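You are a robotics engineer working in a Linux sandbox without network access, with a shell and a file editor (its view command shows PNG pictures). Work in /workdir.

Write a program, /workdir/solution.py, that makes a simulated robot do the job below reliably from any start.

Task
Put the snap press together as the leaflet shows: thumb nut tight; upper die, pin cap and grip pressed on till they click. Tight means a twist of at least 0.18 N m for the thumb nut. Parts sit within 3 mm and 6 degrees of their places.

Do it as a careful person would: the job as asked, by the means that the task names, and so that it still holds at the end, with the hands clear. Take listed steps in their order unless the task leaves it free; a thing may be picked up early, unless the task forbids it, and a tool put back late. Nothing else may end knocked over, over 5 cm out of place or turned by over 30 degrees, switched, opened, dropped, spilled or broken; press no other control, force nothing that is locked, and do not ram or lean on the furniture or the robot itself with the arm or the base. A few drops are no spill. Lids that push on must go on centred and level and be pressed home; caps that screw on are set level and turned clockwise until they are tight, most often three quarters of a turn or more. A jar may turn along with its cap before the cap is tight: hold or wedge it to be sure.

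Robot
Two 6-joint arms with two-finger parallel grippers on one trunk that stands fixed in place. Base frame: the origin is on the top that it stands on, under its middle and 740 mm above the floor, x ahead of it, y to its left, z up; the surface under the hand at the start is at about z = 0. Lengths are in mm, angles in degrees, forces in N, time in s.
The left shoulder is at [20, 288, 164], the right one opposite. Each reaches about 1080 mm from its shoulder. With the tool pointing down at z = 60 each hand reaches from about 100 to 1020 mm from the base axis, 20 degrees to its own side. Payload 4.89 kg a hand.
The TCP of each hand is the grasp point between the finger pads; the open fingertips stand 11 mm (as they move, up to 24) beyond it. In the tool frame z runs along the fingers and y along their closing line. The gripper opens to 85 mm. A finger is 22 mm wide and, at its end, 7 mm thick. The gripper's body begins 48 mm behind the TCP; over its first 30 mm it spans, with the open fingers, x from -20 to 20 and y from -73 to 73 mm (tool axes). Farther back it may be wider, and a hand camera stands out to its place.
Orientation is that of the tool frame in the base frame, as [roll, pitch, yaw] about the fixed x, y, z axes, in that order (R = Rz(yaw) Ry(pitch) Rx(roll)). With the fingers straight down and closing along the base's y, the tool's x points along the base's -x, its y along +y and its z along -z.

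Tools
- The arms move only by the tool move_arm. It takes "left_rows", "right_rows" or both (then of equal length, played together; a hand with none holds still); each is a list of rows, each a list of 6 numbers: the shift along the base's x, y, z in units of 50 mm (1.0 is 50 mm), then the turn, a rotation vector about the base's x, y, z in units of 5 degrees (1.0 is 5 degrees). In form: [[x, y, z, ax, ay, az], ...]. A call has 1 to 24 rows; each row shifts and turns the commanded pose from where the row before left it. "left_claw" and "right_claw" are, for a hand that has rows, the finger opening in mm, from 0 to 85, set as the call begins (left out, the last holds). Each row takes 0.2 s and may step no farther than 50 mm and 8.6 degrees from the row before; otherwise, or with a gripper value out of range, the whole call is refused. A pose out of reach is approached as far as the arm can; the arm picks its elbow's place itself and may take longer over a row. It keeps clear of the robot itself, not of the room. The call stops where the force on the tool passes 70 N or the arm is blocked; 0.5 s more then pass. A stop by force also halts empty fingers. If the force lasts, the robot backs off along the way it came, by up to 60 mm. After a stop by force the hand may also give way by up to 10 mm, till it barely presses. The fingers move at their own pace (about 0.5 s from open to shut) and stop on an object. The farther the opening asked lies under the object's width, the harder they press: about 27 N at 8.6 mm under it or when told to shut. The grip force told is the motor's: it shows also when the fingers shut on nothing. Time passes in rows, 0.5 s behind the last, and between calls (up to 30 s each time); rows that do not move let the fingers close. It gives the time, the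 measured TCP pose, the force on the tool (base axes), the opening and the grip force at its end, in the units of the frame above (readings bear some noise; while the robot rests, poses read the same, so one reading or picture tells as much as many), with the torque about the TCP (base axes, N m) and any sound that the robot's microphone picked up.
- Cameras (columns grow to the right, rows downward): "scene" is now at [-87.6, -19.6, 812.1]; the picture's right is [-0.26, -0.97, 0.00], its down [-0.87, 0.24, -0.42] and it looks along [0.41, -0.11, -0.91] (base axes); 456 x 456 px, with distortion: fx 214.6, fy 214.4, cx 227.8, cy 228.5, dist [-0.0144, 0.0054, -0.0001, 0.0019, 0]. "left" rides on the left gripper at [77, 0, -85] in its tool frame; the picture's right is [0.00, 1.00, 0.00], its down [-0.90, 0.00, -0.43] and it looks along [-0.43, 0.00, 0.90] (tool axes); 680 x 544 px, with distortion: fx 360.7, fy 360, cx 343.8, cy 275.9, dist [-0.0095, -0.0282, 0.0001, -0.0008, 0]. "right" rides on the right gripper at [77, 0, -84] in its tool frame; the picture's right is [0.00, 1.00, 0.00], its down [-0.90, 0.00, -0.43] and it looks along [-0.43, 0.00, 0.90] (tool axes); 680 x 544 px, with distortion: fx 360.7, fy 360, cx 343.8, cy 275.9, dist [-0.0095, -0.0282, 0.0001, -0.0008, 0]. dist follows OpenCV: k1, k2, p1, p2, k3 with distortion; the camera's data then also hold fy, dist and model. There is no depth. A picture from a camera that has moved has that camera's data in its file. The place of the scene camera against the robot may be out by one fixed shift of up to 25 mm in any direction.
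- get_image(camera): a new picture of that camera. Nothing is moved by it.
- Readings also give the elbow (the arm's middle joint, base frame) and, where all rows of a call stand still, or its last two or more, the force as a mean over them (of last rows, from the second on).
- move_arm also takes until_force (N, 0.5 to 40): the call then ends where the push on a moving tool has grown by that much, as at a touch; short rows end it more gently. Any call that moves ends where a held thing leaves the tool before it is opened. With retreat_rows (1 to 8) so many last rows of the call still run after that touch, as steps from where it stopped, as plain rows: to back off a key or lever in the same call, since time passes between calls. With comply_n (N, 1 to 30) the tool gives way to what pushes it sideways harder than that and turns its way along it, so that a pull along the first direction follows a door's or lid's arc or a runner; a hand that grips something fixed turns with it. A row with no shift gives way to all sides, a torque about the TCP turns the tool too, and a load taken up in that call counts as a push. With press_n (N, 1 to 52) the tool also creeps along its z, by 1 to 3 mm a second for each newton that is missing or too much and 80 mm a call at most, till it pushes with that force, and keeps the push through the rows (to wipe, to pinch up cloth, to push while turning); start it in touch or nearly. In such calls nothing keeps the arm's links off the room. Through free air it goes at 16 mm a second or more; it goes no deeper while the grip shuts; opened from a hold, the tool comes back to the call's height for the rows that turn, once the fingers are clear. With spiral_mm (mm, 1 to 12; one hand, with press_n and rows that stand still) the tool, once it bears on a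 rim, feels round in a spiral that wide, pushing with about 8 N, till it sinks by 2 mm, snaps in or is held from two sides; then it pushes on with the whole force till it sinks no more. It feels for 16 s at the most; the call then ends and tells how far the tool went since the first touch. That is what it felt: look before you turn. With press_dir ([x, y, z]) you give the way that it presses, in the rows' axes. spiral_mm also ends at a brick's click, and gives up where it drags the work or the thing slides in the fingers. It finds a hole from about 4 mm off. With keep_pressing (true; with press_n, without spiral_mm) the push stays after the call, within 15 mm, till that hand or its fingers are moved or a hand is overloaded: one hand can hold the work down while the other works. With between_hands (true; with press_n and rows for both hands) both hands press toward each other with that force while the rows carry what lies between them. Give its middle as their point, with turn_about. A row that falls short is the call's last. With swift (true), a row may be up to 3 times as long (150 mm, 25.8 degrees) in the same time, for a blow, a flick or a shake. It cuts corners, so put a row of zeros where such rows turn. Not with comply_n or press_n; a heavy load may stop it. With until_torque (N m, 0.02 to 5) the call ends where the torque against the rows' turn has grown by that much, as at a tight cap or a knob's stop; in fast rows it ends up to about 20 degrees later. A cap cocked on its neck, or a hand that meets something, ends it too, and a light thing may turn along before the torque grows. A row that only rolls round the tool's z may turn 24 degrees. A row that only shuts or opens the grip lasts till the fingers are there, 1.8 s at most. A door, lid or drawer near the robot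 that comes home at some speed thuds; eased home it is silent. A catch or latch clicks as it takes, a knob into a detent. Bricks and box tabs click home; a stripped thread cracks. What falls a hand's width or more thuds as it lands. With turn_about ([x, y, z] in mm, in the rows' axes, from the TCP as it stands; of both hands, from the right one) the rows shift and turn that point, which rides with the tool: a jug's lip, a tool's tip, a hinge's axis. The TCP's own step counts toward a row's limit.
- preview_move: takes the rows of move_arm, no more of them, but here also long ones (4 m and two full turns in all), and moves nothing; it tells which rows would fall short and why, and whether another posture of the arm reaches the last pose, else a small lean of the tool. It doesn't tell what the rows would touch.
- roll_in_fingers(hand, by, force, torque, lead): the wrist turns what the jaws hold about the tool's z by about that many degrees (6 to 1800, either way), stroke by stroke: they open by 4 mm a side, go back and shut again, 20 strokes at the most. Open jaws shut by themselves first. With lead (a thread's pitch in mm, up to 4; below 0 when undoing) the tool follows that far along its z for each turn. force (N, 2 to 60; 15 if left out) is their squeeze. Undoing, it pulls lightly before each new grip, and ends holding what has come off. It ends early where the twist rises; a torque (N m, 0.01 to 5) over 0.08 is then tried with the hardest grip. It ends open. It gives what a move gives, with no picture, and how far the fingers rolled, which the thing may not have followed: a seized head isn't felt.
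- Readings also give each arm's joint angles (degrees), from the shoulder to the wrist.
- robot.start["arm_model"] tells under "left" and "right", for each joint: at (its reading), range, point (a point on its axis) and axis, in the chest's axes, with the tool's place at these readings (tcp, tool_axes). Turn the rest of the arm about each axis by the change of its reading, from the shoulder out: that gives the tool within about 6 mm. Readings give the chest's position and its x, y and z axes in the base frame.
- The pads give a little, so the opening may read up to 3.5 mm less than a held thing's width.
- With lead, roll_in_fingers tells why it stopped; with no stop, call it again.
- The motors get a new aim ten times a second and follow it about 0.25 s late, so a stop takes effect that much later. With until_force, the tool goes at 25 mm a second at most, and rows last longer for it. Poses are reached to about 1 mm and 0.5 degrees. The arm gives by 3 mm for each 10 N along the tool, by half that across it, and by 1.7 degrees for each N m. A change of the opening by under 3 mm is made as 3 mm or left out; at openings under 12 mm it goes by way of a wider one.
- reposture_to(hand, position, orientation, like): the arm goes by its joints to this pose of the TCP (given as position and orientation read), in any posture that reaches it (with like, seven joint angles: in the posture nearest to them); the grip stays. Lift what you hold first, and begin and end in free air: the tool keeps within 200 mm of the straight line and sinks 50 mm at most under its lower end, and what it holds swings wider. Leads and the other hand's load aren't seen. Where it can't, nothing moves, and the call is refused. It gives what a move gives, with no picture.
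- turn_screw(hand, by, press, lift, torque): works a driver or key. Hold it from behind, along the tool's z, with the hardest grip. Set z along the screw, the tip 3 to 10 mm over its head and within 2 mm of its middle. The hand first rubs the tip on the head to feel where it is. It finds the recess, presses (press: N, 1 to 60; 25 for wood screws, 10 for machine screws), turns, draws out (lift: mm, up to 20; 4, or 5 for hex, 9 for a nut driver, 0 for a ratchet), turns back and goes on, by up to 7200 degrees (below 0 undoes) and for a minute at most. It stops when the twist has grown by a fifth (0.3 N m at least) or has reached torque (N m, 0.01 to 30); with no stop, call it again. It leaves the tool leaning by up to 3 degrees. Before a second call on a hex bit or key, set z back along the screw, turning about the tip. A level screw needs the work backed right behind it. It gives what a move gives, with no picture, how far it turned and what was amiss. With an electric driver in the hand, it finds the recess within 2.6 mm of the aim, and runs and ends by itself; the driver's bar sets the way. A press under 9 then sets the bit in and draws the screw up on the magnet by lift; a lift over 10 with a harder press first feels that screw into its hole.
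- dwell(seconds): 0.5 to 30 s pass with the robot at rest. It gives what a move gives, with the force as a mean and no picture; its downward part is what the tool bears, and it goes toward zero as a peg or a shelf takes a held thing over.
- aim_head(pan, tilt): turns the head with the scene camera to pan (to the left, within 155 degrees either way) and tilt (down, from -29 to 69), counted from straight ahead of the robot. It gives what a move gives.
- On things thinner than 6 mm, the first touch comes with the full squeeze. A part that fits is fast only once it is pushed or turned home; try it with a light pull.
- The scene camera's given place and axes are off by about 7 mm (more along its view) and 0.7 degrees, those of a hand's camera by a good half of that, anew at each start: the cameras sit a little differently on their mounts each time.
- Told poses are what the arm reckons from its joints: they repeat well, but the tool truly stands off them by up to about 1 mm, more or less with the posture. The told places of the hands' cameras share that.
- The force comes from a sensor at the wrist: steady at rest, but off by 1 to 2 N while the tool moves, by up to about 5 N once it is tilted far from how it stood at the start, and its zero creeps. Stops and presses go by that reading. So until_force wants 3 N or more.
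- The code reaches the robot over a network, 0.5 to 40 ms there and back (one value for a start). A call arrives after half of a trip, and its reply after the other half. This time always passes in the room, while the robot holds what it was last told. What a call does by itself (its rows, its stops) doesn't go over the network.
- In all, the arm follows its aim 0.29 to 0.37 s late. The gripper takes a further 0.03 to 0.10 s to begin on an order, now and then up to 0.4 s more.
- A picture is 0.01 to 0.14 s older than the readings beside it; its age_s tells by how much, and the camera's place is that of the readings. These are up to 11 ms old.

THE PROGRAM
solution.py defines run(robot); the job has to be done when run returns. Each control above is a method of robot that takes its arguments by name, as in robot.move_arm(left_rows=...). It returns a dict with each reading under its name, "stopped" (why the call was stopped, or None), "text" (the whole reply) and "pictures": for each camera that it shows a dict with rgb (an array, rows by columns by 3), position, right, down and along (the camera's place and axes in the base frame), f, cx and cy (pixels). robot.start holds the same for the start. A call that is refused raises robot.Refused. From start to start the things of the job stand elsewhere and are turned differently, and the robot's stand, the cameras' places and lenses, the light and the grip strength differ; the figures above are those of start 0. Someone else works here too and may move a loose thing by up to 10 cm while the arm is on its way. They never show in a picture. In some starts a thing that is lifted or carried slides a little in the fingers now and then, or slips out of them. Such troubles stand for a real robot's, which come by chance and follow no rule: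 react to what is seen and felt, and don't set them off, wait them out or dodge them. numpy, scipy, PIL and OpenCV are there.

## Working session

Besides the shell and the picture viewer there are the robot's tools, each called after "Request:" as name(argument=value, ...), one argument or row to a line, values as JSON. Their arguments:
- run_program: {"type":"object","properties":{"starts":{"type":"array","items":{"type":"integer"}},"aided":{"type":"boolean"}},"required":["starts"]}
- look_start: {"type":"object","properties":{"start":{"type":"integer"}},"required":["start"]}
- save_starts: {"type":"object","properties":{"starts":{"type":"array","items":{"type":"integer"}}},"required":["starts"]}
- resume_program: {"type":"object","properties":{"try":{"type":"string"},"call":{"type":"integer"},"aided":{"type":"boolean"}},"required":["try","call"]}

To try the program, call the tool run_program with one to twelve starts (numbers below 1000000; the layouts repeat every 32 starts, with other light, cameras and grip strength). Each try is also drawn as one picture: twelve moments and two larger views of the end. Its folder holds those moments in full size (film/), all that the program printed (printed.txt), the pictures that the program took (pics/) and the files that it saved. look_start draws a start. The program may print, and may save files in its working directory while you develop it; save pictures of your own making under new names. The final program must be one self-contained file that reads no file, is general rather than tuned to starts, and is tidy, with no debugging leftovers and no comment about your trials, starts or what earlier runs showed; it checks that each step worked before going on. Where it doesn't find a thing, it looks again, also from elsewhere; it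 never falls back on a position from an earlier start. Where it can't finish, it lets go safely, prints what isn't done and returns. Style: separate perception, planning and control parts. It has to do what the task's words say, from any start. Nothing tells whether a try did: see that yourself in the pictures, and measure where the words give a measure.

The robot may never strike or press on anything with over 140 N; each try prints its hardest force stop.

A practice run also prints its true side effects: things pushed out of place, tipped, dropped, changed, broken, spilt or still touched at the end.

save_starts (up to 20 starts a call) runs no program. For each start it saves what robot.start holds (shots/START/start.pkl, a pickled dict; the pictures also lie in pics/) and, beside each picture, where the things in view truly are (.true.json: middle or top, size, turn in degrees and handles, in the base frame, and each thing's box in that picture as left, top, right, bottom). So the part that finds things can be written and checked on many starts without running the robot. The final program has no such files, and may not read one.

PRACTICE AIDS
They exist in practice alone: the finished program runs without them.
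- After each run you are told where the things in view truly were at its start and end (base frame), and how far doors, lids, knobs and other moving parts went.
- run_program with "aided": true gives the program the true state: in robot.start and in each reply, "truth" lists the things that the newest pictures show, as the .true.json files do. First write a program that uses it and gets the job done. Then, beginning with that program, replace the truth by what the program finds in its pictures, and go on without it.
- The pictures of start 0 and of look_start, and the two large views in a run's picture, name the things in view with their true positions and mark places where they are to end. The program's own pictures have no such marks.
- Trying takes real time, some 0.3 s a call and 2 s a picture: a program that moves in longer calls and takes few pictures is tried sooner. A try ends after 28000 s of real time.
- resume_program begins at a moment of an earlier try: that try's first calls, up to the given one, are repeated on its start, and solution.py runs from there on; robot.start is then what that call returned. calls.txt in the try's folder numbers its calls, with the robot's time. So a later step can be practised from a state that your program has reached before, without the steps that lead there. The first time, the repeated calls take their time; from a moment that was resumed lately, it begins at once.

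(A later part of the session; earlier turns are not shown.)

```bash
cd /workdir; cat src/e_control.py src/f_workshop.py
```

```text
# =============================================================================
# Control
# =============================================================================

def fits_a_row(a, b):
    return np.linalg.norm((b - a)[:3, 3]) < 46 and np.linalg.norm(rotation_vector(b @ inverse(a))) < 8.4


def rows_through(poses):
    return np.round([[*(b - a)[:3, 3] / 50, *rotation_vector(b @ inverse(a)) / 5]
                     for a, b in zip(poses, poses[1:])], 5).tolist()


def drive(ways, claws=None, **options):
    """Runs hands through their poses, a row for each; tells whether a touch that was asked for ended it."""
    leader = next(iter(ways))
    for first in range(0, len(ways[leader]), 24):
        parts = {hand: poses[first:first + 24] for hand, poses in ways.items()}
        call = {hand.side + "_rows": rows_through([hand.aim] + part) for hand, part in parts.items()}
        call.update({hand.side + "_claw": float(np.clip(claw, 0, FULL_OPENING))
                     for hand, claw in (claws or {}).items() if claw is not None})
        reply = leader.robot.move_arm(**call, **options)
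        leader.readings.update(reply)
        stop = reply["stopped"]
        for hand, part in parts.items():
            hand.aim = part[-1]
            hand.clicks += any(sound in str(reply.get("heard")) for sound in ("click", "snap"))
            short = f"{hand.side} hand out of reach" in reply["text"]
            if short and not stop and hand.strays(3):
                stop = "fell short of its aim"
            if short or stop or "press_n" in options:
                hand.aim = hand.pose
        if stop and "left the tool" in stop:
            raise Trouble("the part has slipped out of the fingers")
        if stop and "asked" not in stop and "spiral_mm" not in options:
            raise Trouble(f"the {leader.side} arm {stop}")
        if stop:
            return True
    return False


class Hand:
    """One arm with its gripper and camera.

    aim is the pose that the arm is being told to keep; in contact it lies
    beyond the measured pose by as much as the arm gives.  load is the thing in
    the fingers, handle where they hold it, and held its pose in the tool frame.
    """

    def __init__(self, robot, side, readings):
        self.robot, self.side, self.readings = robot, side, readings
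        self.camera = Camera()
        self.aim = self.pose
        self.load, self.handle, self.held = None, None, SAME
        self.clicks = 0

    @property
    def pose(self):
        pose = shift(*self.readings[self.side + "_position"])
        pose[:3, :3] = Rotation.from_euler("xyz", self.readings[self.side + "_orientation"], degrees=True).as_matrix()
        return pose

    @property
    def opening(self):
        return float(np.clip(self.readings[self.side + "_opening"], 0, FULL_OPENING + 1))

    @property
    def force(self):
        return np.array(self.readings[self.side + "_contact_force"], float)

    @property
    def holds(self):
        """Whether the fingers are as far apart as their load is wide."""
        return abs(self.opening - self.handle.width) < 3.5

    def carrying(self, pose):
        """The tool pose that puts the load at this pose."""
        return pose @ inverse(self.held)

    def picture(self):
        self.rest(1)
        return self.robot.get_image(camera=self.side)["pictures"][self.side]

    def play(self, poses, claw=None, **options):
        return drive({self: poses}, {self: claw}, **options)

    def line(self, goal, step=25.0, **options):
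        """Moves straight to a pose, by so many mm a row."""
        count = max(np.linalg.norm(goal[:3, 3] - self.aim[:3, 3]) / step,
                    np.linalg.norm(rotation_vector(goal @ inverse(self.aim))) / min(7, 2 * step), 0.5)
        return self.play([between(self.aim, goal, share) for share in spread(0, 1, 1 / count)[1:]], **options)

    def feel(self, goal, force=8):
        """Moves slowly to a pose; tells whether it met something on the way."""
        behind = self.force @ unit((goal - self.aim)[:3, 3])
        return self.line(goal, 5, until_force=force + float(np.clip(behind - 3, 0, 25)))

    def creep(self, goal):
        """Moves slowly to a pose, on a way that should be free."""
        if self.feel(goal):
            raise Trouble(f"the {self.side} hand touched something on its way")

    def relax(self):
        """Gives way to whatever the hand is pushing or pulling on."""
        for _ in range(4):
            self.aim = self.pose
            self.rest(3)
            if np.linalg.norm(self.force) < 10:
                return
            self.line(shift(*5 * unit(self.force)) @ self.pose, 3)

    def rest(self, rows=2, claw=None):
        """Stands still, so that the fingers finish moving and the force is a mean."""
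        self.play([self.aim] * rows, claw)

    def strays(self, by):
        """Whether the measured pose is off the aim by more than so many mm or degrees."""
        error = inverse(self.aim) @ self.pose
        return max(np.linalg.norm(error[:3, 3]), np.linalg.norm(rotation_vector(error))) > by

    def settle(self, goal):
        """In free air: brings the measured pose to a goal.

        The arm doesn't follow very small steps, so it comes anew from a little way off.
        """
        for _ in range(3):
            if np.allclose(self.aim, goal) and not self.strays(0.5):
                break
            if self.strays(0.5):
                self.aim = between(self.aim, self.pose, 1 if self.strays(1.2) else 0.6)
            self.play([between(self.aim, goal, 0.5) @ shift(0, 0, -1.5), goal @ shift(0, 0, -1.5), goal, goal])

    def grip(self):
        """Shuts the fingers and waits till they have stopped."""
        self.rest(1, claw=0)
        for _ in range(3):
            if self.readings[self.side + "_grip_force"] > 15:
                break
            self.rest(2)

    def follow(self, postures, claw=None):
        """Travels through postures that were planned from where the arm stands; tells whether the robot would."""
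        if self.strays(1.2):
            self.aim = self.pose
        poses = [self.aim]
        for a, b in zip(postures, postures[1:]):
            for count in range(1, 200) if np.any(a != b) else ():
                leg = [arm_chain(self.side, a + (b - a) * step / count)[0] for step in range(1, count + 1)]
                if all(map(fits_a_row, poses[-1:] + leg, leg)):
                    poses += leg + leg[-1:]
                    break
        poses = poses[1:-1] or poses
        rows = rows_through([self.aim] + poses[::-math.ceil(len(poses) / 24)][::-1])
        if "fall short" in self.robot.preview_move(**{self.side + "_rows": rows})["text"]:
            return False
        self.play(poses, claw)
        return True


# =============================================================================
# The job
# =============================================================================

FOUND, SURE = 0.42, 0.55
PRESS_SHARPNESS = 0.3
LEAFLET_ZONE = Box((455, 800), (-700, 400), (0, 290)).solid
UNSEEN = LEAFLET_ZONE + Box((120, 460), (-700, 700), (0, 110)).solid


class Workshop:
    """What is known of the bench, and the two hands that look at it and move over it."""

    def __init__(self, robot):
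        readings = dict(robot.start)
        self.hands = {side: Hand(robot, side, readings) for side in SIDES}
        self.things = {}
        self.mounted = []
        self.clutter = UNSEEN

    @property
    def known(self):
        for hand in self.hands.values():
            if hand.load:
                hand.load.pose = hand.pose @ hand.held
        return list(self.things.values())

    @property
    def press(self):
        return self.things["press"]

    @property
    def boards(self):
        return [self.things[name] for name in ("small board", "lever board") if name in self.things]

    @property
    def loose(self):
        return [thing for thing in self.known if thing.name in PARTS and thing.name not in self.mounted]

    @property
    def bench_ends(self):
        return BENCH_ENDS.solids.moved(shift(0, self.press.pose[1, 3], 0)) if "press" in self.things else Solids()

    def move_press(self, pose):
        """Notes a new pose of the press, and with it of all that is mounted on it."""
        move = pose @ inverse(self.press.pose)
        for name in ["press", "press board", *self.mounted]:
            self.things[name].pose = move @ self.things[name].pose

    def next_part(self):
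        return next((name for name in PARTS if name not in self.mounted), None)

    def other(self, hand):
        return next(other for other in self.hands.values() if other is not hand)

    def nearest_hand(self, point):
        return self.hands["left" if point[1] > self.press.pose[1, 3] else "right"]

    def obstacles(self, *without):
        things = solids_of(thing for thing in self.known if thing not in without)
        return ROOM.solids + self.bench_ends + self.clutter + things

    def lasting_obstacles(self, hand, *without):
        """What is in a hand's way even when the other one has made room."""
        other = self.other(hand)
        return self.obstacles(*without) + arm_solids(other.side, self.parking(other), FULL_OPENING)

    def stopovers(self, thing):
        return stopovers(thing, self.press, self.boards, self.obstacles(thing))

    def space(self, hand, opening=None):
        other = self.other(hand)
        obstacles = self.obstacles(hand.load) + arm_solids(other.side, other.pose, other.opening)
        load = placed(hand.held, hand.load.model.balls) if hand.load else Shape.balls
        return Space(hand.side, obstacles, hand.opening if opening is None else opening, load=load)

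    # --- Moving

    def withdraw(self, hand):
        """Takes a hand straight out into free air; where it meets something, it goes back and tries another way."""
        start = hand.pose
        out = self.space(hand).way_out(start)
        if out is start:
            return
        for goal in (out, shift(0, 0, 20) @ start @ shift(0, 0, -30), start @ shift(0, 0, -30), shift(0, 0, 30) @ start):
            if goal is not None:
                hand.aim = hand.pose
                if not hand.feel(goal):
                    return
                hand.line(start, 5)
        raise Trouble(f"the {hand.side} hand is caught")

    def parking(self, hand):
        """The tool pose at which a hand is out of the other one's way."""
        return shift(500, self.press.pose[1, 3] + 430 * SIDES[hand.side], 400) @ leaning(180, 0)

    def goes(self, hand, goal, claw=None):
        """Takes a hand to a pose, or to the free air straight before it; tells whether there was a way."""
        other, opening = self.other(hand), hand.opening if claw is None else claw
        beside = Space(hand.side, arm_solids(other.side, other.pose, other.opening), opening)
        end, joints = self.space(hand, opening).way_out(goal), arm_joints(hand.side, goal, LIMP)
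        if end is None or joints is None or beside.gap(joints) < 4:
            return False
        self.withdraw(hand)
        return any(hand.follow(route, claw) for route in self.space(hand, max(hand.opening, opening)).routes(hand.pose, end))

    def park(self, hand):
        """Takes a hand out of the way; if the other one bars it, that one goes first."""
        if not self.goes(hand, self.parking(hand)):
            self.goes(self.other(hand), self.parking(self.other(hand)))
            self.travel(hand, self.parking(hand), give_way=False)

    def travel(self, hand, goal, claw=None, give_way=True):
        """Takes a hand to a pose, or to the free air straight before it; the other hand may have to give way."""
        if self.goes(hand, goal, claw):
            return
        if not give_way:
            raise Trouble(f"the {hand.side} arm finds no free way")
        self.park(self.other(hand))
        self.travel(hand, goal, claw, give_way=False)

    # --- Looking

    def look(self, hand):
        picture = hand.picture()
        grippers = [Thing(each.side, hand_model(round(each.opening), each is not hand), each.pose)
                    for each in self.hands.values()]
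        return View(picture, hand.camera, grippers, Thing("pads", pad_model(hand.opening), hand.pose))

    def look_from(self, hand, choices, keep_off=Solids()):
        """A view from the first of these tool poses that the hand can get to, in a list."""
        space = self.space(hand, FULL_OPENING)
        for pose in itertools.islice(filter(Space(hand.side, space.obstacles + keep_off, FULL_OPENING).admits,
                                            choices), 4):
            if any(hand.follow(route, FULL_OPENING) for route in space.routes(hand.pose, pose)):
                return [self.look(hand)]
        return []

    def look_towards(self, hand, target, distance, heading, tilt):
        """A view of a place from about this distance and direction, in a list."""
        self.withdraw(hand)
        changes = sorted(itertools.product((0, 40), (0, -15, 15, -30, 30), (0, -10, 10)), key=np.linalg.norm)
        return self.look_from(hand, (viewpoint(target, *np.add((distance, heading, tilt), change))
                                     for change in changes))

    def look_at(self, hand, thing, eyes=(), distances=(170, 230), tilts=(40, 25), keep_off=Solids()):
        """The view of a thing that adds most to those from these places, in a list."""
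        self.withdraw(hand)
        other = self.other(hand)
        blockers = (solids_of(each for each in self.known if each.name != thing.name).grown(-1) + self.clutter
                    + arm_solids(other.side, other.pose, other.opening))
        return self.look_from(hand, viewpoints(hand.side, hand.pose, thing, blockers, eyes, distances, tilts), keep_off)

    def sweep(self, hand):
        """Views of the hand's half of the bench."""
        side = SIDES[hand.side]
        target = self.press.pose[:3, 3] + (0, 280 * side, 10)
        self.park(self.other(hand))
        return self.look_towards(hand, target, 330, 0, 30) + self.look_towards(hand, target, 330, 90 * side, 25)

    def circle(self, hand):
        """Views of the press from three sides."""
        target = self.press.pose[:3, 3] + 100 * UP
        return [view for distance, heading, tilt in ((270, 20, 20), (250, 80, 50), (250, 140, 35))
                for view in self.look_towards(hand, target, distance, -heading * SIDES[hand.side], tilt)]

    def add(self, name, model, views, region, upright_only=False, merit=FOUND):
        """Searches views for a thing, and keeps it if it is found."""
        results = search(Thing(name, model, SAME), views, self.known, region, upright_only)
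        if results and results[0][0] > merit:
            self.things[name] = results[0][1]
        return name in self.things

    def find_press(self):
        views = []
        for ahead, aside, tilt in ((330, 240, 0), (300, 170, 15), (380, 280, 0)):
            for side, hand in self.hands.items():
                views += self.look_towards(hand, (ahead, aside * SIDES[side], 0), 440, 0, tilt)
            if self.add("press", PRESS, views, ((200, 480), (-300, 300), (PRESS.centre[2],) * 2), True):
                self.things["press board"] = Thing("press board", PRESS_BOARD, self.press.pose)
                return views
        raise Trouble("the press is not to be seen")

    def survey(self):
        """Finds the press, learns how the cameras sit, and takes stock of the bench."""
        self.things, self.clutter = {}, UNSEEN
        for hand in self.hands.values():
            hand.aim = hand.pose
            hand.line(shift(0, 0, 350 - hand.pose[2, 3]) @ hand.pose, 40)
        views, close = self.find_press(), []
        for hand in self.hands.values():
            views += self.sweep(hand)
            close += self.circle(hand)
        calibrate(self.press, close, self.known)
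        self.things["press board"].pose = self.press.pose
        for view in views:
            view.refresh()
        self.take_stock(views + close)

    def look_round(self):
        """Looks anew at the press and the bench."""
        views, close = [], []
        for hand in self.hands.values():
            views += self.sweep(hand)
            close += self.circle(hand)
        self.track_press(close, self.hands["right"])
        self.take_stock(views + close)

    def take_stock(self, views):
        """Finds the leaflet, the boards, the loose parts and what else is in the way."""
        middle = self.press.pose[1, 3]
        at_home = [name for name in HOMES
                   if name not in self.mounted and (name not in self.things or self.is_at_home(self.things[name]))]
        for name, model, ahead in (("leaflet", LEAFLET, (450, 650)), ("small board", SMALL_BOARD, (220, 460)),
                                   ("lever board", LEVER_BOARD, (220, 460))):
            self.add(name, model, views, (ahead, (middle - 420, middle + 420), (model.centre[2],) * 2), True, 0.55)
        self.things.update({name: Thing(name, MODELS[name], home) for name in at_home for home in self.homes(name)})
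        for name in sorted(PARTS, key=lambda name: (MODELS[name].colour == "wire", -MODELS[name].radius)):
            if name not in self.mounted and not (name in at_home and name in self.things):
                self.add(name, MODELS[name], views, ((150, 490), (middle - 500, middle + 450), (8, 44)), merit=0.3)
        self.clutter = heaps(views, self.known)
        if "leaflet" not in self.things:
            self.clutter += LEAFLET_ZONE

    def track_press(self, views, hand):
        """Corrects the pose of the press as the arm of the first view reckons; if it is gone, this hand seeks it."""
        press = self.press.at(shift(*self.press.pose[:2, 3], 0) @ turn(0, 0, rotation_vector(self.press.pose)[2]))
        seen = sightings(press, views, self.known)
        fit(seen, [(press, (3, 3, 0.7, 0.1, 0.1, 1.5))] + [(view, BETWEEN_ARMS) for view in views[1:]],
            (10, 6, 4, 3, 2))
        if sharpness(seen) > PRESS_SHARPNESS:
            self.move_press(press.pose)
            return
        x, y, z = press.centre
        views = [view for heading in (0, -60 * SIDES[hand.side])
                 for view in self.look_towards(hand, (x, y, z), 400, heading, 25)]
        others = [thing for thing in self.known if thing.name not in ("press board", *self.mounted)]
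        for merit, found in search(press, views, others, ((x - 130, x + 130), (y - 130, y + 130), (z, z)), True)[:1]:
            if merit > FOUND:
                self.move_press(found.pose)
        raise Trouble("the press has been moved")

    def check_press(self):
        """Has a free hand make sure, from well away, that the press is where it is thought to be."""
        for hand in self.hands.values():
            if not hand.load and (views := self.look_at(hand, self.press, distances=(300, 360), tilts=(35, 20))):
                self.track_press(views, hand)
                return

    def guesses(self, name, views):
        """Yields places to look for a part at: where it was, round about in these views, then anywhere."""
        thing, middle = Thing(name, MODELS[name], SAME), self.press.pose[1, 3]
        if name in self.things:
            thing = self.things.pop(name)
            yield thing
            x, y, _ = thing.centre
            around = (x - 130, x + 130), (y - 130, y + 130), (8, 44)
            yield from candidates(search(thing, views, self.known, around), 1)
        first = self.nearest_hand(thing.centre)
        views = []
        for hand in (first, self.other(first)):
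            views += self.sweep(hand) + self.circle(hand)
            everywhere = (0, 720), (middle - 640, middle + 640), (8, 44)
            certain = [other for other in self.known if other not in self.loose or self.is_at_home(other)]
            yield from candidates(search(thing, views, certain, everywhere), 3)

    def homes(self, name):
        """The pose of a part on its board, in a list, if it has a place there."""
        board, home = HOMES.get(name, (None, None))
        return [self.things[board].pose @ home] if board in self.things else []

    def is_at_home(self, thing):
        return any(thing.is_near(home, 7, 10) for home in self.homes(thing.name))

    def rivals(self, thing):
        """The other loose parts that are believed to be where this one is."""
        return [other for other in self.loose if np.linalg.norm(other.centre - thing.centre) < 12]

    def finds(self, name):
        """Yields (merit, thing, views) for what looks like a part from close by; stops when one is sure."""
        seen = []
        for guess in self.guesses(name, seen):
            for again in (False, True):
                views = self.close_ups(guess)
                seen += views
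                if len(views) < 2:
                    break
                region = [(middle - reach, middle + reach) for middle, reach in zip(guess.centre, (20, 20, 12))]
                known = [other for other in self.known if other not in self.rivals(guess)]
                merit, guess = search(guess, views, known, region, tried=[guess.pose, *self.homes(name)])[0]
                if merit < 0.3:
                    break
                yield merit, guess, views
                if merit > (FOUND if self.is_at_home(guess) or (again and guess.model.is_round) else SURE):
                    return

    def locate(self, name):
        """Finds a loose part afresh; gives the views that show it."""
        for merit, thing, views in by_score(self.finds(name), 1):
            if merit > FOUND:
                for rival in self.rivals(thing):
                    del self.things[rival.name]
                self.things[name] = thing
                self.clutter = self.clutter.without(thing.balls, 15)
                return views
        raise Trouble(f"the {name} is not to be found")

    def close_ups(self, guess):
        """Two views of where a part is thought to be; they also correct the pose of the board that it is on."""
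        self.things[guess.name], views = guess, []
        first = self.nearest_hand(guess.centre)
        for hand in (first, first, self.other(first), self.other(first)):
            if len(views) < 2:
                views += self.look_at(hand, guess, [view.eye for view in views],
                                      (170, 230) if guess.model.radius < 50 else (210, 260))
        for board in self.boards:
            if np.linalg.norm(board.centre - guess.centre) < board.model.radius + 30:
                fit(sightings(board, views, self.known), [(board, (1, 1, 0, 0, 0, 0.5))])
        del self.things[guess.name]
        return views
```

```bash
cd /workdir; cat src/g_job.py
```

```text
ATTEMPTS = 9
SEEN_WELL = 0.3
SEAT_PLAY = 3.5


class Assembly:
    """The steps of the leaflet.

    stance is the tool pose that was last tried.  When a step keeps failing,
    the room that the camera took there is shunned, so that the plan changes.
    """

    def __init__(self, shop):
        self.shop = shop
        self.clicked = set()
        self.stance, self.shunned = SAME, Solids()

    # --- Places

    def braces(self, helper, name, place, obstacles):
        back, point = BACKS[name]
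        return braces(helper.side, carry(self.shop.things[back].pose, point), -place.way, obstacles)

    def place_of(self, name):
        """Where a part is to be let go; for the nut that is the start of the thread."""
        shop, part = self.shop, PARTS[name]
        seat = part.seat @ shift(0, 0, THREAD_LENGTH * (name == "thumb nut"))
        place = Place(shop.things[part.host], seat, seat[:3, 2] * part.lead)
        if name not in BACKS:
            return place
        return replace(place, helpers={
            shop.other(helper).side: arm_solids(helper.side, brace, 0).moved(SAME, -14)
            for helper in shop.hands.values()
            for brace in itertools.islice(self.braces(helper, name, place, shop.obstacles()), 1)})

    def obstacles(self, hand, thing):
        return self.shop.lasting_obstacles(hand, thing) + self.shunned

    def suited(self, hand, place):
        """A place as turned to suit the way the load is held, or None if there is no such turn."""
        obstacles = self.obstacles(hand, hand.load).moved(SAME, 1)
        setting = plan_seat(hand.load.name, hand.side, hand.handle, hand.held, place, obstacles)
        return setting and setting[1]

    def next_move(self, thing, place):
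        shop = self.shop
        near = shop.nearest_hand(thing.centre)
        obstacles = {hand.side: self.obstacles(hand, thing) for hand in (near, shop.other(near))}
        if move := plan_move(thing, place, shop.stopovers(thing), obstacles):
            return move
        if not len(self.shunned.rows):
            raise Trouble(f"there is no way to take the {thing.name}")
        self.shunned = Solids()
        return self.next_move(thing, place)

    def sits(self, name, place):
        thing = self.shop.things[name]
        if name == "thumb nut" and thing.is_near(place.pose @ shift(0, 0, -THREAD_LENGTH * 0.7), 3, 6):
            return True
        return thing.is_near(place.pose, 3, 6) and (name not in BACKS or name in self.clicked)

    # --- Taking parts and letting them go

    def pick(self, hand, thing, handle, grasp, views, lift):
        shop = self.shop
        self.stance = thing.pose @ grasp
        shop.travel(hand, thing.pose @ grasp, handle.width + PICK_PLAY)
        for _ in range(2):
            views.append(shop.look(hand))
            if not follow_up(thing, views, shop.known):
                raise Trouble(f"the {thing.name} has been moved")
            hand.creep(thing.pose @ grasp)
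            hand.settle(thing.pose @ grasp)
        hand.grip()
        hand.load, hand.handle = thing, handle
        hand.held = as_gripped(thing.model, handle, inverse(hand.pose) @ thing.pose)
        if not hand.holds or hand.feel(shift(*lift) @ hand.pose, 12):
            self.release(hand)
            raise Trouble(f"the {thing.name} didn't come with the fingers")

    def release(self, hand):
        thing = hand.load
        thing.pose = hand.pose @ hand.held
        hand.load = None
        hand.rest(1, claw=max(hand.opening, hand.handle.width) + RELEASE_PLAY)
        self.shop.withdraw(hand)

    def lay_down(self, hand, spots=()):
        """Puts the load down at the first of these places, or of any others, that suits the way it is held."""
        spots = itertools.chain(spots, self.shop.stopovers(hand.load))
        for spot in filter(None, (self.suited(hand, spot) for spot in spots)):
            self.stance = hand.carrying(spot.poised)
            self.shop.travel(hand, hand.carrying(spot.poised))
            self.slide(hand, spot, 4)
            self.release(hand)
            return
        raise Trouble(f"there is no room to lay the {hand.load.name} down")

    def fetch(self, name, place):
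        """Gives a hand that holds a part in a way that suits its place, or None if the part sits there already."""
        shop = self.shop
        for _ in range(5):
            for hand in shop.hands.values():
                if hand.load and hand.load.name == name and self.suited(hand, place):
                    return hand
                if hand.load:
                    self.lay_down(hand)
            views, thing = shop.locate(name), shop.things[name]
            if name == "return spring" and thing.pose[2, 2] < -0.3:
                thing.pose = thing.about_centre(turn(180, 0, 0)).pose
            if self.sits(name, place):
                return None
            side, handle, grasp, goal = self.next_move(thing, place)
            self.pick(shop.hands[side], thing, handle, grasp, views, place.way_back(thing))
            if goal is not place:
                self.lay_down(shop.hands[side], [goal])
        raise Trouble(f"the {name} can't be taken in a way that suits its place")

    # --- Lining up

    def gauge(self, hand, host, views):
        """Measures how the load sits in the fingers, and where its host is."""
        shop, thing, known = self.shop, hand.load, self.shop.known
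        shop.track_press(views, shop.other(hand))
        pinch = hand.pose @ shift(0, 0, fingertip(hand.opening) - 8)
        thing.pose = slid(thing, pinch, views, known)
        seen = sightings(shop.press, views, known) + sightings(thing, views, known)
        freedoms = [(thing, IN_FINGERS, pinch)] + [(view, BETWEEN_ARMS) for view in views[1:]]
        if host is not shop.press:
            seen += sightings(host, views, known)
            freedoms.append((host, (0.7, 0.7, 0.7, 1, 1, 0 if host.model.is_round else 1)))
        fit(seen, freedoms, (6, 4, 3, 2, 2))
        if sharpness(sightings(thing, views, known)) > SEEN_WELL:
            hand.held = inverse(hand.pose) @ thing.pose

    def measure(self, hand, place):
        """Has both hands look at the load by its place."""
        shop, thing = self.shop, hand.load
        views = [shop.look(hand)]
        at_seat = arm_solids(hand.side, hand.carrying(place.pose), hand.opening + RELEASE_PLAY)
        eyes = [thing.centre + hand.pose[:3, :3] @ way for way in ((1, 0, 0), (1, 0, 1), (0, 0, 1), (1, 0, -1))]
        for _ in range(2):
            views += shop.look_at(shop.other(hand), thing, eyes, (170, 210, 260), (75, 60, 45, 30), at_seat)
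            eyes = [views[-1].eye]
        self.gauge(hand, place.host, views)

    def line_up(self, hand, place):
        """Brings the load before its place and measures it there; gives the place as turned to suit the grasp."""
        for _ in range(3):
            turned = self.suited(hand, place)
            if turned is None:
                break
            self.stance = hand.carrying(turned.poised)
            self.shop.travel(hand, hand.carrying(turned.poised))
            if hand.feel(hand.carrying(turned.poised)):
                hand.line(shift(*-8 * turned.way) @ hand.pose, 4)
            self.measure(hand, turned)
            if hand.load.at(hand.pose @ hand.held).is_near(turned.poised, 5, 5):
                hand.settle(hand.carrying(turned.poised))
                return turned
        raise Trouble(f"the {hand.load.name} can't be lined up as it is held")

    # --- Putting parts in

    def depth_left(self, hand, place):
        return (place.pose - hand.pose @ hand.held)[:3, 3] @ place.way

    def slide(self, hand, place, force=6):
        """Moves the load along its way in till it meets something; gives how far it is from the seat."""
        hand.line(shift(*2.5 * place.way) @ hand.carrying(place.pose), 2.5, until_force=force)
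        return self.depth_left(hand, place)

    def back_off(self, hand, place):
        """Draws the load back the way it went in; tells whether it came."""
        hand.aim = start = hand.pose
        stuck = hand.feel(shift(*(self.depth_left(hand, place) - np.linalg.norm(place.entry)) * place.way) @ start)
        if stuck:
            hand.line(start, 5)
        return not stuck

    def insert(self, hand, place):
        """Slides the load up to its seat; where it catches, it feels round for the way in."""
        short = 2.5 if hand.load.name == "return spring" else SEAT_PLAY
        for _ in range(4):
            caught = self.slide(hand, place)
            if caught < short:
                return
            hand.play([hand.aim] * 2, press_n=8, press_dir=place.way.tolist(), spiral_mm=3)
            left = self.depth_left(hand, place)
            if left > caught - 1.2:
                break
            place = place.at(shift(*left * place.way) @ hand.pose @ hand.held)
        raise Trouble(f"the {hand.load.name} doesn't go in")

    def insert_lever(self, hand, place):
        """Lowers the lever into the fork; where it catches on a cheek, it tries a little to the side."""
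        for aside in (0, 0.9, -0.9, 1.8, -1.8):
            tried = place.at(place.pose @ shift(aside, 0, 0))
            hand.settle(hand.carrying(tried.poised))
            if self.slide(hand, tried) < SEAT_PLAY:
                return
        raise Trouble("the press lever doesn't go in")

    def brace(self, hand, place):
        """Sets the other hand's shut fingertips behind what takes this one's load."""
        shop, helper = self.shop, self.shop.other(hand)
        obstacles = shop.space(helper).obstacles + arm_solids(hand.side, hand.carrying(place.pose), hand.opening)
        brace = next(self.braces(helper, hand.load.name, place, obstacles), None)
        if brace is None:
            raise Trouble(f"there is no room for both hands at the {hand.load.name}")
        poised = hand.aim
        helper.rest(1, claw=0)
        shop.travel(helper, brace)
        helper.creep(brace)
        if not np.allclose(hand.aim, poised):
            shop.travel(hand, poised, give_way=False)
            hand.creep(poised)
        if not helper.line(shift(*-(BRACE_LEAD + 5) * place.way) @ brace, 1.5, until_force=3):
            raise Trouble(f"the {helper.side} hand has missed the {BACKS[hand.load.name][0]}")

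    def press_home(self, hand, place):
        """Pushes the load on against the other hand till it clicks."""
        self.brace(hand, place)
        helper, way = self.shop.other(hand), place.way
        stay, free, clicks = helper.pose, hand.force, hand.clicks
        self.insert(hand, place)
        while hand.clicks == clicks and (free - hand.force) @ way < 36 and self.depth_left(hand, place) > -5:
            yielded = (helper.pose - stay)[:3, 3] @ way
            drive({hand: [shift(*way) @ hand.aim] * 3, helper: [shift(*-(0.5 + yielded) * way) @ helper.aim] * 3})
        if hand.clicks > clicks:
            self.clicked.add(hand.load.name)
        drive({hand: [hand.pose] * 2, helper: [shift(*share * way) @ stay for share in (0, 3)]})
        if hand.load.name not in self.clicked:
            raise Trouble(f"the {hand.load.name} doesn't click")

    def inspect(self, name, pose):
        """Makes sure, from two sides, that a part which was let go has this pose."""
        shop, thing = self.shop, self.shop.things[name]
        views = [shop.look(hand) for hand in shop.hands.values()]
        for hand in (*shop.hands.values(), *shop.hands.values(), None):
            freedoms = [(thing, (2, 2, 2, 1.5, 1.5, 0 if thing.model.is_round else 1.5))]
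            fit(sightings(thing, views, shop.known) + sightings(shop.press, views, shop.known),
                freedoms + [(view, BETWEEN_ARMS) for view in views], (6, 4, 3, 2))
            sights = [view.eye - thing.centre for view in views
                      if sharpness(sightings(thing, [view], shop.known)) > SEEN_WELL]
            if any(20 < angle_between(*pair) < 160 for pair in itertools.combinations(sights, 2)):
                if thing.is_near(pose, 3, 6):
                    return
                break
            if hand:
                views += shop.look_at(hand, thing, [view.eye for view in views], tilts=(70, 50, 30))
        raise Trouble(f"the {name} doesn't sit at its place")

    def mount(self, name):
        """Puts a part on the press."""
        place = self.place_of(name)
        hand = self.fetch(name, place)
        if hand is None:
            return
        place = self.line_up(hand, place)
        put_in = self.press_home if name in BACKS else self.insert_lever if name == "press lever" else self.insert
        try:
            put_in(hand, place)
        except Trouble:
            if name in self.clicked or not hand.holds or not self.back_off(hand, place):
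                self.release(hand)
            raise
        self.release(hand)
        self.shop.withdraw(self.shop.other(hand))
        self.inspect(name, place.pose)

    # --- The thumb nut

    def stroke(self, hand, poses, twist):
        """Turns the nut through these poses and goes back.

        Gives the angle after which the twist was reached (infinite if it wasn't),
        and how far aside the nut seems to be from where it was taken to be.
        """
        free = hand.force
        hand.grip()
        if abs(hand.opening - KNURL.width) > 3.5:
            hand.rest(1, claw=KNURL.width + RELEASE_PLAY)
            raise Trouble("the fingers missed the thumb nut")
        push = hand.force - free
        reached = hand.play(poses[1:], until_torque=twist)
        push += hand.force
        hand.rest(1, claw=KNURL.width + RELEASE_PLAY)
        push -= hand.force
        got_to = np.argmin([angle_between(pose[:3, 1], hand.pose[:3, 1]) for pose in poses])
        hand.play(poses[got_to::-1])
        angle = got_to * angle_between(poses[0][:3, 1], poses[1][:3, 1])
        return angle if reached else math.inf, push * (0.06, 0.06, 0)

    def tighten(self, name):
        """Screws the nut down till it resists from the start of a stroke, then firmly home."""
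        shop = self.shop
        nut, seat = shop.things[name], shop.press.pose @ PARTS[name].seat
        hand, poses = max(((hand, plan_stroke(hand.side, seat, shop.lasting_obstacles(hand, nut)))
                           for hand in shop.hands.values()), key=lambda plan: len(plan[1]))
        shop.travel(hand, poses[0], KNURL.width + RELEASE_PLAY)
        hand.creep(poses[0])
        resisted = 0
        for _ in range(3200 // (STROKE_STEP * (len(poses) - 1))):
            angle, aside = self.stroke(hand, poses, 0.24)
            poses = [shift(*aside) @ pose for pose in poses]
            hand.play(poses[:1])
            resisted = resisted + 1 if angle < 40 else 0
            slow = [between(a, b, share / 4) for a, b in zip(poses[:6], poses[1:]) for share in range(4)]
            if resisted and self.stroke(hand, slow, 0.42)[0] < math.inf or resisted == 4:
                nut.pose = seat
                shop.withdraw(hand)
                self.inspect(name, seat)
                return
        raise Trouble(f"the {name} doesn't get tight")

    # --- The whole

    def recover(self):
        """Brings both hands into free air; they open on what they have lost or what holds fast."""
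        for hand in self.shop.hands.values():
            hand.relax()
            if hand.load and not (hand.holds and attempt(self.shop.withdraw, hand)):
                self.release(hand)
            self.shop.withdraw(hand)

    def empty_hands(self):
        self.recover()
        for hand in self.shop.hands.values():
            if hand.load:
                self.lay_down(hand)

    def review(self):
        """Takes a fresh look at the bench, and strikes the last parts off the list if they no longer sit."""
        shop = self.shop
        self.empty_hands()
        shop.look_round()
        for name in shop.mounted[::-1]:
            try:
                self.inspect(name, shop.things[name].pose)
                return
            except Trouble:
                shop.mounted.remove(name)

    def step(self, name, failures):
        """Does a step of the leaflet that has failed so many times before."""
        if failures:
            self.recover()
            self.shop.check_press()
        if failures < 2:
            self.shunned = Solids()
        else:
            self.shunned += Box((70, 110), (-22, 22), (-125, -80), frame=self.stance).solid
        self.mount(name)
        if name == "thumb nut":
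            self.tighten(name)
        self.shop.mounted.append(name)

    def assemble(self):
        """Follows the leaflet till it is done or a step keeps failing."""
        failures = collections.Counter()
        for name in iter(self.shop.next_part, None):
            if failures[name] == ATTEMPTS:
                return
            if not attempt(self.step, name, failures[name]):
                failures[name] += 1
                if failures[name] in (3, 6):
                    attempt(self.review)

    def stand_clear(self):
        """Puts down what is still held, and takes the hands away from the press."""
        attempt(self.empty_hands)
        for hand in self.shop.hands.values():
            attempt(self.shop.park, hand)


def attempt(action, *arguments):
    """Tells whether an action went through; if not, prints why."""
    try:
        action(*arguments)
        return True
    except Exception as trouble:
        print(f"Trouble: {trouble}.")
        return False


def run(robot):
    shop = Workshop(robot)
    job = Assembly(shop)
    if any(attempt(shop.survey) for _ in range(3)):
        job.assemble()
        job.stand_clear()
    left = [name for name in PARTS if name not in shop.mounted]
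    print("Not done: " + ", ".join(left) + "." if left else "The snap press is put together.")
```

```bash
cd /workdir; cat dev/wrap.py dev/s/full.py dev/build.py dev/ed.py dev/sum.sh dev/seg.sh
```

```text
# ---------------------------------------------------------------- dev wrapper
import pickle, base64, zlib, time, traceback, re
from PIL import Image
np.set_printoptions(precision=2, suppress=True, linewidth=200)
def dsc(P): return f'h{math.degrees(math.atan2(P[1,2],P[0,2])):.0f} t{angle_between(P[:3,2],-UP):.0f} cam{"up" if P[2,0]>=0 else "dn"}'
def six(p): return np.r_[p[:3,3],rotation_vector(p)]
class Proxy:
    def __init__(s, robot, n=0):
        s._r=robot; s.n=n; s.start=robot.start; s.Refused=robot.Refused; s.verbose=False; s.truth={}; s.t=robot.start.get('t',0); s.shots=[]
        s.truth.update({t['name']:t for t in robot.start.get('truth') or []})
    def __getattr__(s, k):
        f=getattr(s._r,k)
        def call(**a):
            r=f(**a); s.n+=1; s.t=r.get('t',s.t); s.last=r
            s.truth.update({t['name']:t for t in r.get('truth') or []})
            known={'t','text','stopped','pictures','truth','chest position','chest axes','head pan, tilt'}
            extra={q:v for q,v in r.items() if q not in known and (not q.startswith(('left','right','stopped in')) or 'reach' in q)}
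            if k=='preview_move':
                if 'short' in r['text']: log('   PREVIEW',r['text'][:200])
                return r
            if k!='get_image' and (s.verbose or 'spiral_mm' in a or r['stopped'] or extra or 'click' in r['text'] or 'thud' in r['text']):
                o={q:v for q,v in a.items() if not q.endswith('rows')}
                msg=' '.join(f"{d[0]}:p{np.array(r[d+'_position'])} F{np.array(r[d+'_contact_force'])} T{np.array(r[d+'_wrist_torque'])} o{r[d+'_opening']} g{r[d+'_grip_force']}" for d in('left','right') if d+'_rows' in a or a.get('hand')==d)
                log(f'   [{k}] {o} {msg} stop={(r["stopped"] or '').replace('the force on the tool changed by as much as was asked; the commanded pose now lies on the row','ASKED').replace("'s line, as far along as the tool got",'')} {extra or ""}')
                if s.verbose==2: log(r['text'])
                elif 'spiral_mm' in a: log('   ',[l for l in r['text'].splitlines() if ':' not in l[:22] or 'spiral' in l or 'felt' in l])
            return r
        return call
PX=None; TILES=[]; SHOTS=[]
LOG=[]
def log(*a): LOG.append(f'#{PX.n} t{PX.t:.0f} '+' '.join(map(str,a)))
def tile(v,things,others=None,size=300,pad=14,label='',focus=None):
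    others=others or Solids(); P=[]
    for t in things: P.append(v.outline(t,Solids.union([others]+[o.solids for o in things if o is not t]))[1])
    uv=np.vstack(P); f=v.project(carry(focus.pose,np.vstack(focus.model.hulls))) if focus else uv
    if not len(f): return np.zeros((size,size,3),np.uint8)
    c=(f.min(0)+f.max(0))/2; S=size/((f.max(0)-f.min(0)).max()+2*pad)
    M=np.array([[S,0,size/2-S*c[0]],[0,S,size/2-S*c[1]]])
    im=cv2.warpAffine((255*np.clip(v.image,0,1)**.75).astype(np.uint8),M,(size,size),flags=cv2.INTER_CUBIC)
    for q in uv:
        x,y=np.round(M[:,:2]@q+M[:,2]).astype(int)
        if 0<x<size and 0<y<size: im[y-1:y+1,x-1:x+1]=(255,0,255)
    cv2.putText(im,label,(3,14),0,.45,(0,255,255)); return im
def flush_tiles():
    for k in range(0,len(TILES),24):
        ims=TILES[k:k+24]
        while len(ims)%6: ims.append(np.zeros_like(ims[0]))
        Image.fromarray(np.vstack([np.hstack(ims[i:i+6]) for i in range(0,len(ims),6)])).save(f'tiles{k//24}.jpg',quality=88)
    pickle.dump(SHOTS,open('shots.pkl','wb'))
TN={'press':'press frame','small board':'small parts board','leaflet':'press leaflet'}
def against(t):
    q=PX.truth.get(TN.get(t.name,t.name))
    s=f'{t.name} c{t.centre} ax{t.pose[:3,2]}'
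    return s+(f' err{t.centre-q["centre"]} tilt {q["tilt"]}' if q else '')
def state_of(job):
    s=job.shop
    return dict(things={n:t.pose for n,t in s.things.items()},clutter=s.clutter.rows.astype(np.float32),job={k:v for k,v in vars(job).items() if k not in('shop','shunned')},shunned=job.shunned.rows,
      shop={k:v for k,v in vars(s).items() if k not in('things','clutter','hands')},
      hands={d:dict(cam=h.camera.pose,cast=h.camera.cast,aim=h.aim,held=h.held,handle=h.load and PARTS[h.load.name].handles.index(h.handle),load=h.load and h.load.name) for d,h in s.hands.items()},n=PX.n)
ALL=lambda:{**MODELS,'press':PRESS,'press board':PRESS_BOARD,'small board':SMALL_BOARD,'lever board':LEVER_BOARD,'leaflet':LEAFLET}
def restore(job,st):
    s=job.shop; s.things={n:Thing(n,ALL()[n],p) for n,p in st['things'].items()}; s.clutter=Solids(st['clutter']); vars(job).update(st['job']); vars(s).update(st['shop'])
    for d,h in s.hands.items():
        q=st['hands'][d]; h.camera.pose=q['cam']; h.camera.cast=q['cast']; h.aim=q['aim']; h.held=q['held']; h.load=s.things.get(q['load'])
        if h.load: h.handle=PARTS[h.load.name].handles[q.get('handle') or 0]
    s.mounted=[n for n in s.mounted if n in PARTS]; job.shunned=Solids(st.get('shunned',()))
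    PX.n=CALL or st['n']
def mark(label=''):
    pickle.dump(state_of(JOB),open(f'state{PX.n}.pkl','wb')); log('== state',label)
def patch(cls,name,after=None,before=None):
    f=getattr(cls,name)
    def g(self,*a,**k):
        if before: before(self,*a,**k)
        t0=time.process_time(); r=f(self,*a,**k)
        if after: after(self,r,time.process_time()-t0,*a,**k)
        return r
    setattr(cls,name,g)
def _pic(h,r,dt): h._pic=r
patch(Hand,'picture',_pic)
def _look(s,v,dt,h):
    v.n=PX.n; v.side=h.side
    SHOTS.append(dict(n=PX.n,side=h.side,picture={k:x for k,x in h._pic.items() if k!='rgb'},hands={d:(q.pose,q.opening) for d,q in s.hands.items()},cam=h.camera.pose,cast=h.camera.cast,
        things={t.name:t.pose for t in s.known},truth=PX.last.get('truth'),load={d:q.load and q.load.name for d,q in s.hands.items()}))
patch(Workshop,'look',_look)
def show(views,things,label,focus=None,pad=14):
    for v in views: TILES.append(tile(v,things,solids_of(t for t in JOB.shop.known if t not in things),label=f'{v.n}{v.side[0]} {label}',focus=focus or things[0],pad=pad))
_search=search
def search(thing,views,*a,**k):
    t0=time.process_time(); R=_search(thing,views,*a,**k)
    if R: log(f'  search {R[0][0]:.2f} {against(R[0][1])} {time.process_time()-t0:.0f}s')
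    else: log('  search nothing',thing.name)
    return R
_plan=plan_move
def plan_move(thing,place,spots,ob):
    t0=time.process_time(); r=_plan(thing,place,spots,ob)
    if r is None: log(f'  plan none {time.process_time()-t0:.0f}s')
    else:
        side,h,g,goal=r; tip=carry(inverse(h.frame)@g,(0,0,24))
        log(f'  plan {side} w{h.width} to {"seat" if goal is place else goal.host.name+str(goal.pose[:3,3])} tip r{np.hypot(*tip[:2]):.1f} h{tip[2]:.1f} pick {dsc(thing.pose@g)} {time.process_time()-t0:.0f}s')
    return r
_cal=calibrate
def calibrate(press,views,known):
    m=_cal(press,views,known); log(f'  calib {m:.2f}',against(press),*[six(c.pose) for c in dict.fromkeys(v.camera for v in views)]); return m
_fu=follow_up
def follow_up(thing,views,known):
    c=thing.centre; r=_fu(thing,views,known); m=sharpness(sightings(thing,views[-1:],known)); log(f'  follow {m:.2f} d{thing.centre-c}',against(thing)); show(views[-1:],[thing],f'follow {m:.2f}'); return r
def retry(f,*a):
    for k in range(3):
        try: return f(*a)
        except Trouble as e: log('TROUBLE',e)
    raise Trouble('gave up')
def _loc(s,views,dt,name): show(views,[s.things[name]],name)
patch(Workshop,'locate',_loc)
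def _tp(s,r,dt,views,hand): log('  press',[round(float(sharpness(sightings(s.press,[v],s.known))),2) for v in views],six(s.press.pose),(PX.truth.get('press frame') or {}).get('centre'))
patch(Workshop,'track_press',_tp)
def _g0(s,h,host,views): s._held=h.held
def _g(s,m,dt,h,host,views):
    m=sharpness(sightings(h.load,views,s.shop.known))
    d=h.held@shift(*h.load.model.centre); e=s._held@shift(*h.load.model.centre); del s._held
    log(f'  gauge {m:.2f} {dsc(h.pose)} views {len(views)} d{d[:3,3]-e[:3,3]} r{rotation_vector(d@inverse(e))} slack',*[six(v.pose)[:3] for v in views],against(h.load),'| host',six(inverse(s.shop.press.pose)@host.pose)[:3])
    show(views,list(dict.fromkeys([h.load,host,s.shop.press])),f'{h.load.name} {m:.2f}',pad=40)
patch(Assembly,'gauge',_g,_g0)
patch(Assembly,'pick',lambda s,r,dt,h,t,*a:(log(f'  picked {t.name} opening {h.opening} cpu {dt:.0f}s'),mark('picked '+t.name)))
patch(Assembly,'slide',lambda s,r,dt,h,pl,*a,**k:log(f'  slide left {r:.2f} F{h.force} off',np.r_[(h.pose@h.held-pl.pose)[:3,3],rotation_vector(h.pose@h.held@inverse(pl.pose))]))
_inspect=Assembly.inspect
def _in(s,name,pose):
    views=[]; old=Workshop.look
    def look(w,h): views.append(old(w,h)); return views[-1]
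    Workshop.look=look
    try: _inspect(s,name,pose)
    finally:
        Workshop.look=old; t=s.shop.things[name]; m=[round(float(sharpness(sightings(t,[v],s.shop.known))),2) for v in views]
        log(f'  inspect {m} off {t.centre-t.at(pose).centre}',against(t)); show(views,[t],f'insp',pad=25)
Assembly.inspect=_in
def attempt(action,*a):
    try: action(*a)
    except Trouble as e:
        log('TROUBLE',*[x for x in a[:1] if isinstance(x,str)],':',e,'@',[x.name for x in traceback.extract_tb(e.__traceback__) if x.name not in('g','attempt')],*[f'{d[0]}:{h.pose[:3,3]} {dsc(h.pose)} o{h.opening} F{h.force}' for d,h in JOB.shop.hands.items()]); mark('trouble'); FAILS.append(e)
        if len(FAILS)>=MAXFAIL: raise
        return False
    except Exception as e: log('BUG',*a[:1],traceback.format_exc()[-900:]); mark('bug'); raise
    if action.__name__=='step':
        log('DONE',a[0]); mark(a[0]+' done')
        if a[0]==LAST: raise Trouble('enough')
    return True
FAILS=[]; MAXFAIL=8; LAST=None
def _st(s,r,dt,h,poses,tw):
    if r[0]<999 or tw>.3:
        h.robot.get_image(camera=h.side); q=PX.truth.get('thumb nut') or {}; log(f'  stroke {tw} reached {r[0]} aside {r[1]} nut',q.get('yaw'),q.get('centre'))
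patch(Assembly,'stroke',_st)
_slid=slid
def slid(thing,pinch,views,known):
    t0=time.process_time(); r=_slid(thing,pinch,views,known); dt=time.process_time()-t0
    if dt>1.5: log(f'  slid search {dt:.0f}s',six(inverse(pinch)@r@inverse(thing.pose)@pinch))
    return r
def verdict():
    P=PX.truth.get('press frame')
    if not P: return
    want={'edge guide':(-5,5,41),'thumb nut':(-70,5,42.3),'lower die':(0,-35,43.7),'guide bushing':(0,-35,120.6),'return spring':(0,-35,147),'ram':(0,-35,125),'upper die':(0,-35,78),'press lever':(0,-39.5,192),'pivot pin':(-2,30.5,180),'pin cap':(23,30.5,180),'lever grip':(0,-114,199)}
    F=shift(*P['centre'][:2],0)@turn(0,0,P['yaw']+90)
    log('VERDICT press',P['centre'],P['yaw'],{n[-5:]:round(float(np.linalg.norm(carry(F,w)-PX.truth[n]['centre'])),1) for n,w in want.items() if n in PX.truth})
def run(robot):
    global PX,JOB
    PX=Proxy(robot); JOB=Assembly(Workshop(PX))
    if STATE: restore(JOB,pickle.loads(zlib.decompress(base64.b64decode(STATE))))
    try: script(JOB,JOB.shop)
    except Exception as e: log(traceback.format_exc()[-900:]); print(repr(e))
    finally: log('end'); flush_tiles(); open('log.txt','w').write('\n'.join(LOG)+'\n')
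def script(job,shop):
    if 'press' not in shop.things: shop.survey(); mark('survey')
    else: job.recover()
    try: job.assemble(); job.stand_clear()
    finally: log('MOUNTED',len(shop.mounted)); job.shop.hands['left'].robot.get_image(camera='scene'); verdict()
"""build.py final | build.py SCRIPT [statefile]"""
import sys,glob,base64,zlib,re
src=''.join(open(f).read() for f in sorted(glob.glob('/workdir/src/[a-z]_*.py')))
if sys.argv[1]!='final':
    st=base64.b64encode(zlib.compress(open(sys.argv[2],'rb').read(),9)).decode() if len(sys.argv)>2 else ''
    src+=open('/workdir/dev/wrap.py').read()+'\n'+open(sys.argv[1]).read()+f'\nSTATE={st!r}\nCALL={sys.argv[3] if len(sys.argv)>3 else None}\n'
compile(src,'solution.py','exec'); open('/workdir/solution.py','w').write(src); print(len(src.splitlines()),'lines')
import re
def sub(f,old,new,count=1):
    s=open(f).read(); assert old in s,(f,old[:60]); open(f,'w').write(s.replace(old,new,count))
def cut(f,a,b,new):
    s=open(f).read(); i=s.index(a); j=s.index(b,i+1) if b else len(s); open(f,'w').write(s[:i]+new+s[j:])
A,B,C,D,E,F,G=(f'/workdir/src/{n}.py' for n in('a_geometry','b_models','c_perception','d_planning','e_control','f_workshop','g_job'))
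W='/workdir/dev/wrap.py'
#!/bin/bash
# sum.sh RUN [starts...] : troubles and verdicts of runs
n=$(printf %03d $((10#$1))); shift
if [ $# -gt 0 ]; then L=$(for s in "$@"; do echo /workdir/runs/${n}_start$s; done); else L=$(ls -d /workdir/runs/${n}_*); fi
for d in $L; do echo "== $(basename $d) grip $(grep -o ' g[0-9.]* ' $d/log.txt | sort | uniq -c | sort -rn | head -1 | awk '{print $2}')"
grep -E "TROUBLE|BUG|VERDICT|MOUNTED|Error|Refused|heard': '[^s]|slid search|spiral_mm" $d/log.txt | sed -E "s/\{'press_n.*spiral_mm': 3\}/SPIRAL/" | cut -c1-${W:-220}; done
#!/bin/bash
# seg.sh RUN START FROM TO
awk -v a=$3 -v b=$4 '/^#[0-9]+ /{n=substr($1,2)+0} n>=a && n<=b' /workdir/runs/$(printf %03d $((10#$1)))_start$2/log.txt | sed -E "s/; the commanded pose is now the measured one//; s/ +/ /g" | cut -c1-${W:-260}
```

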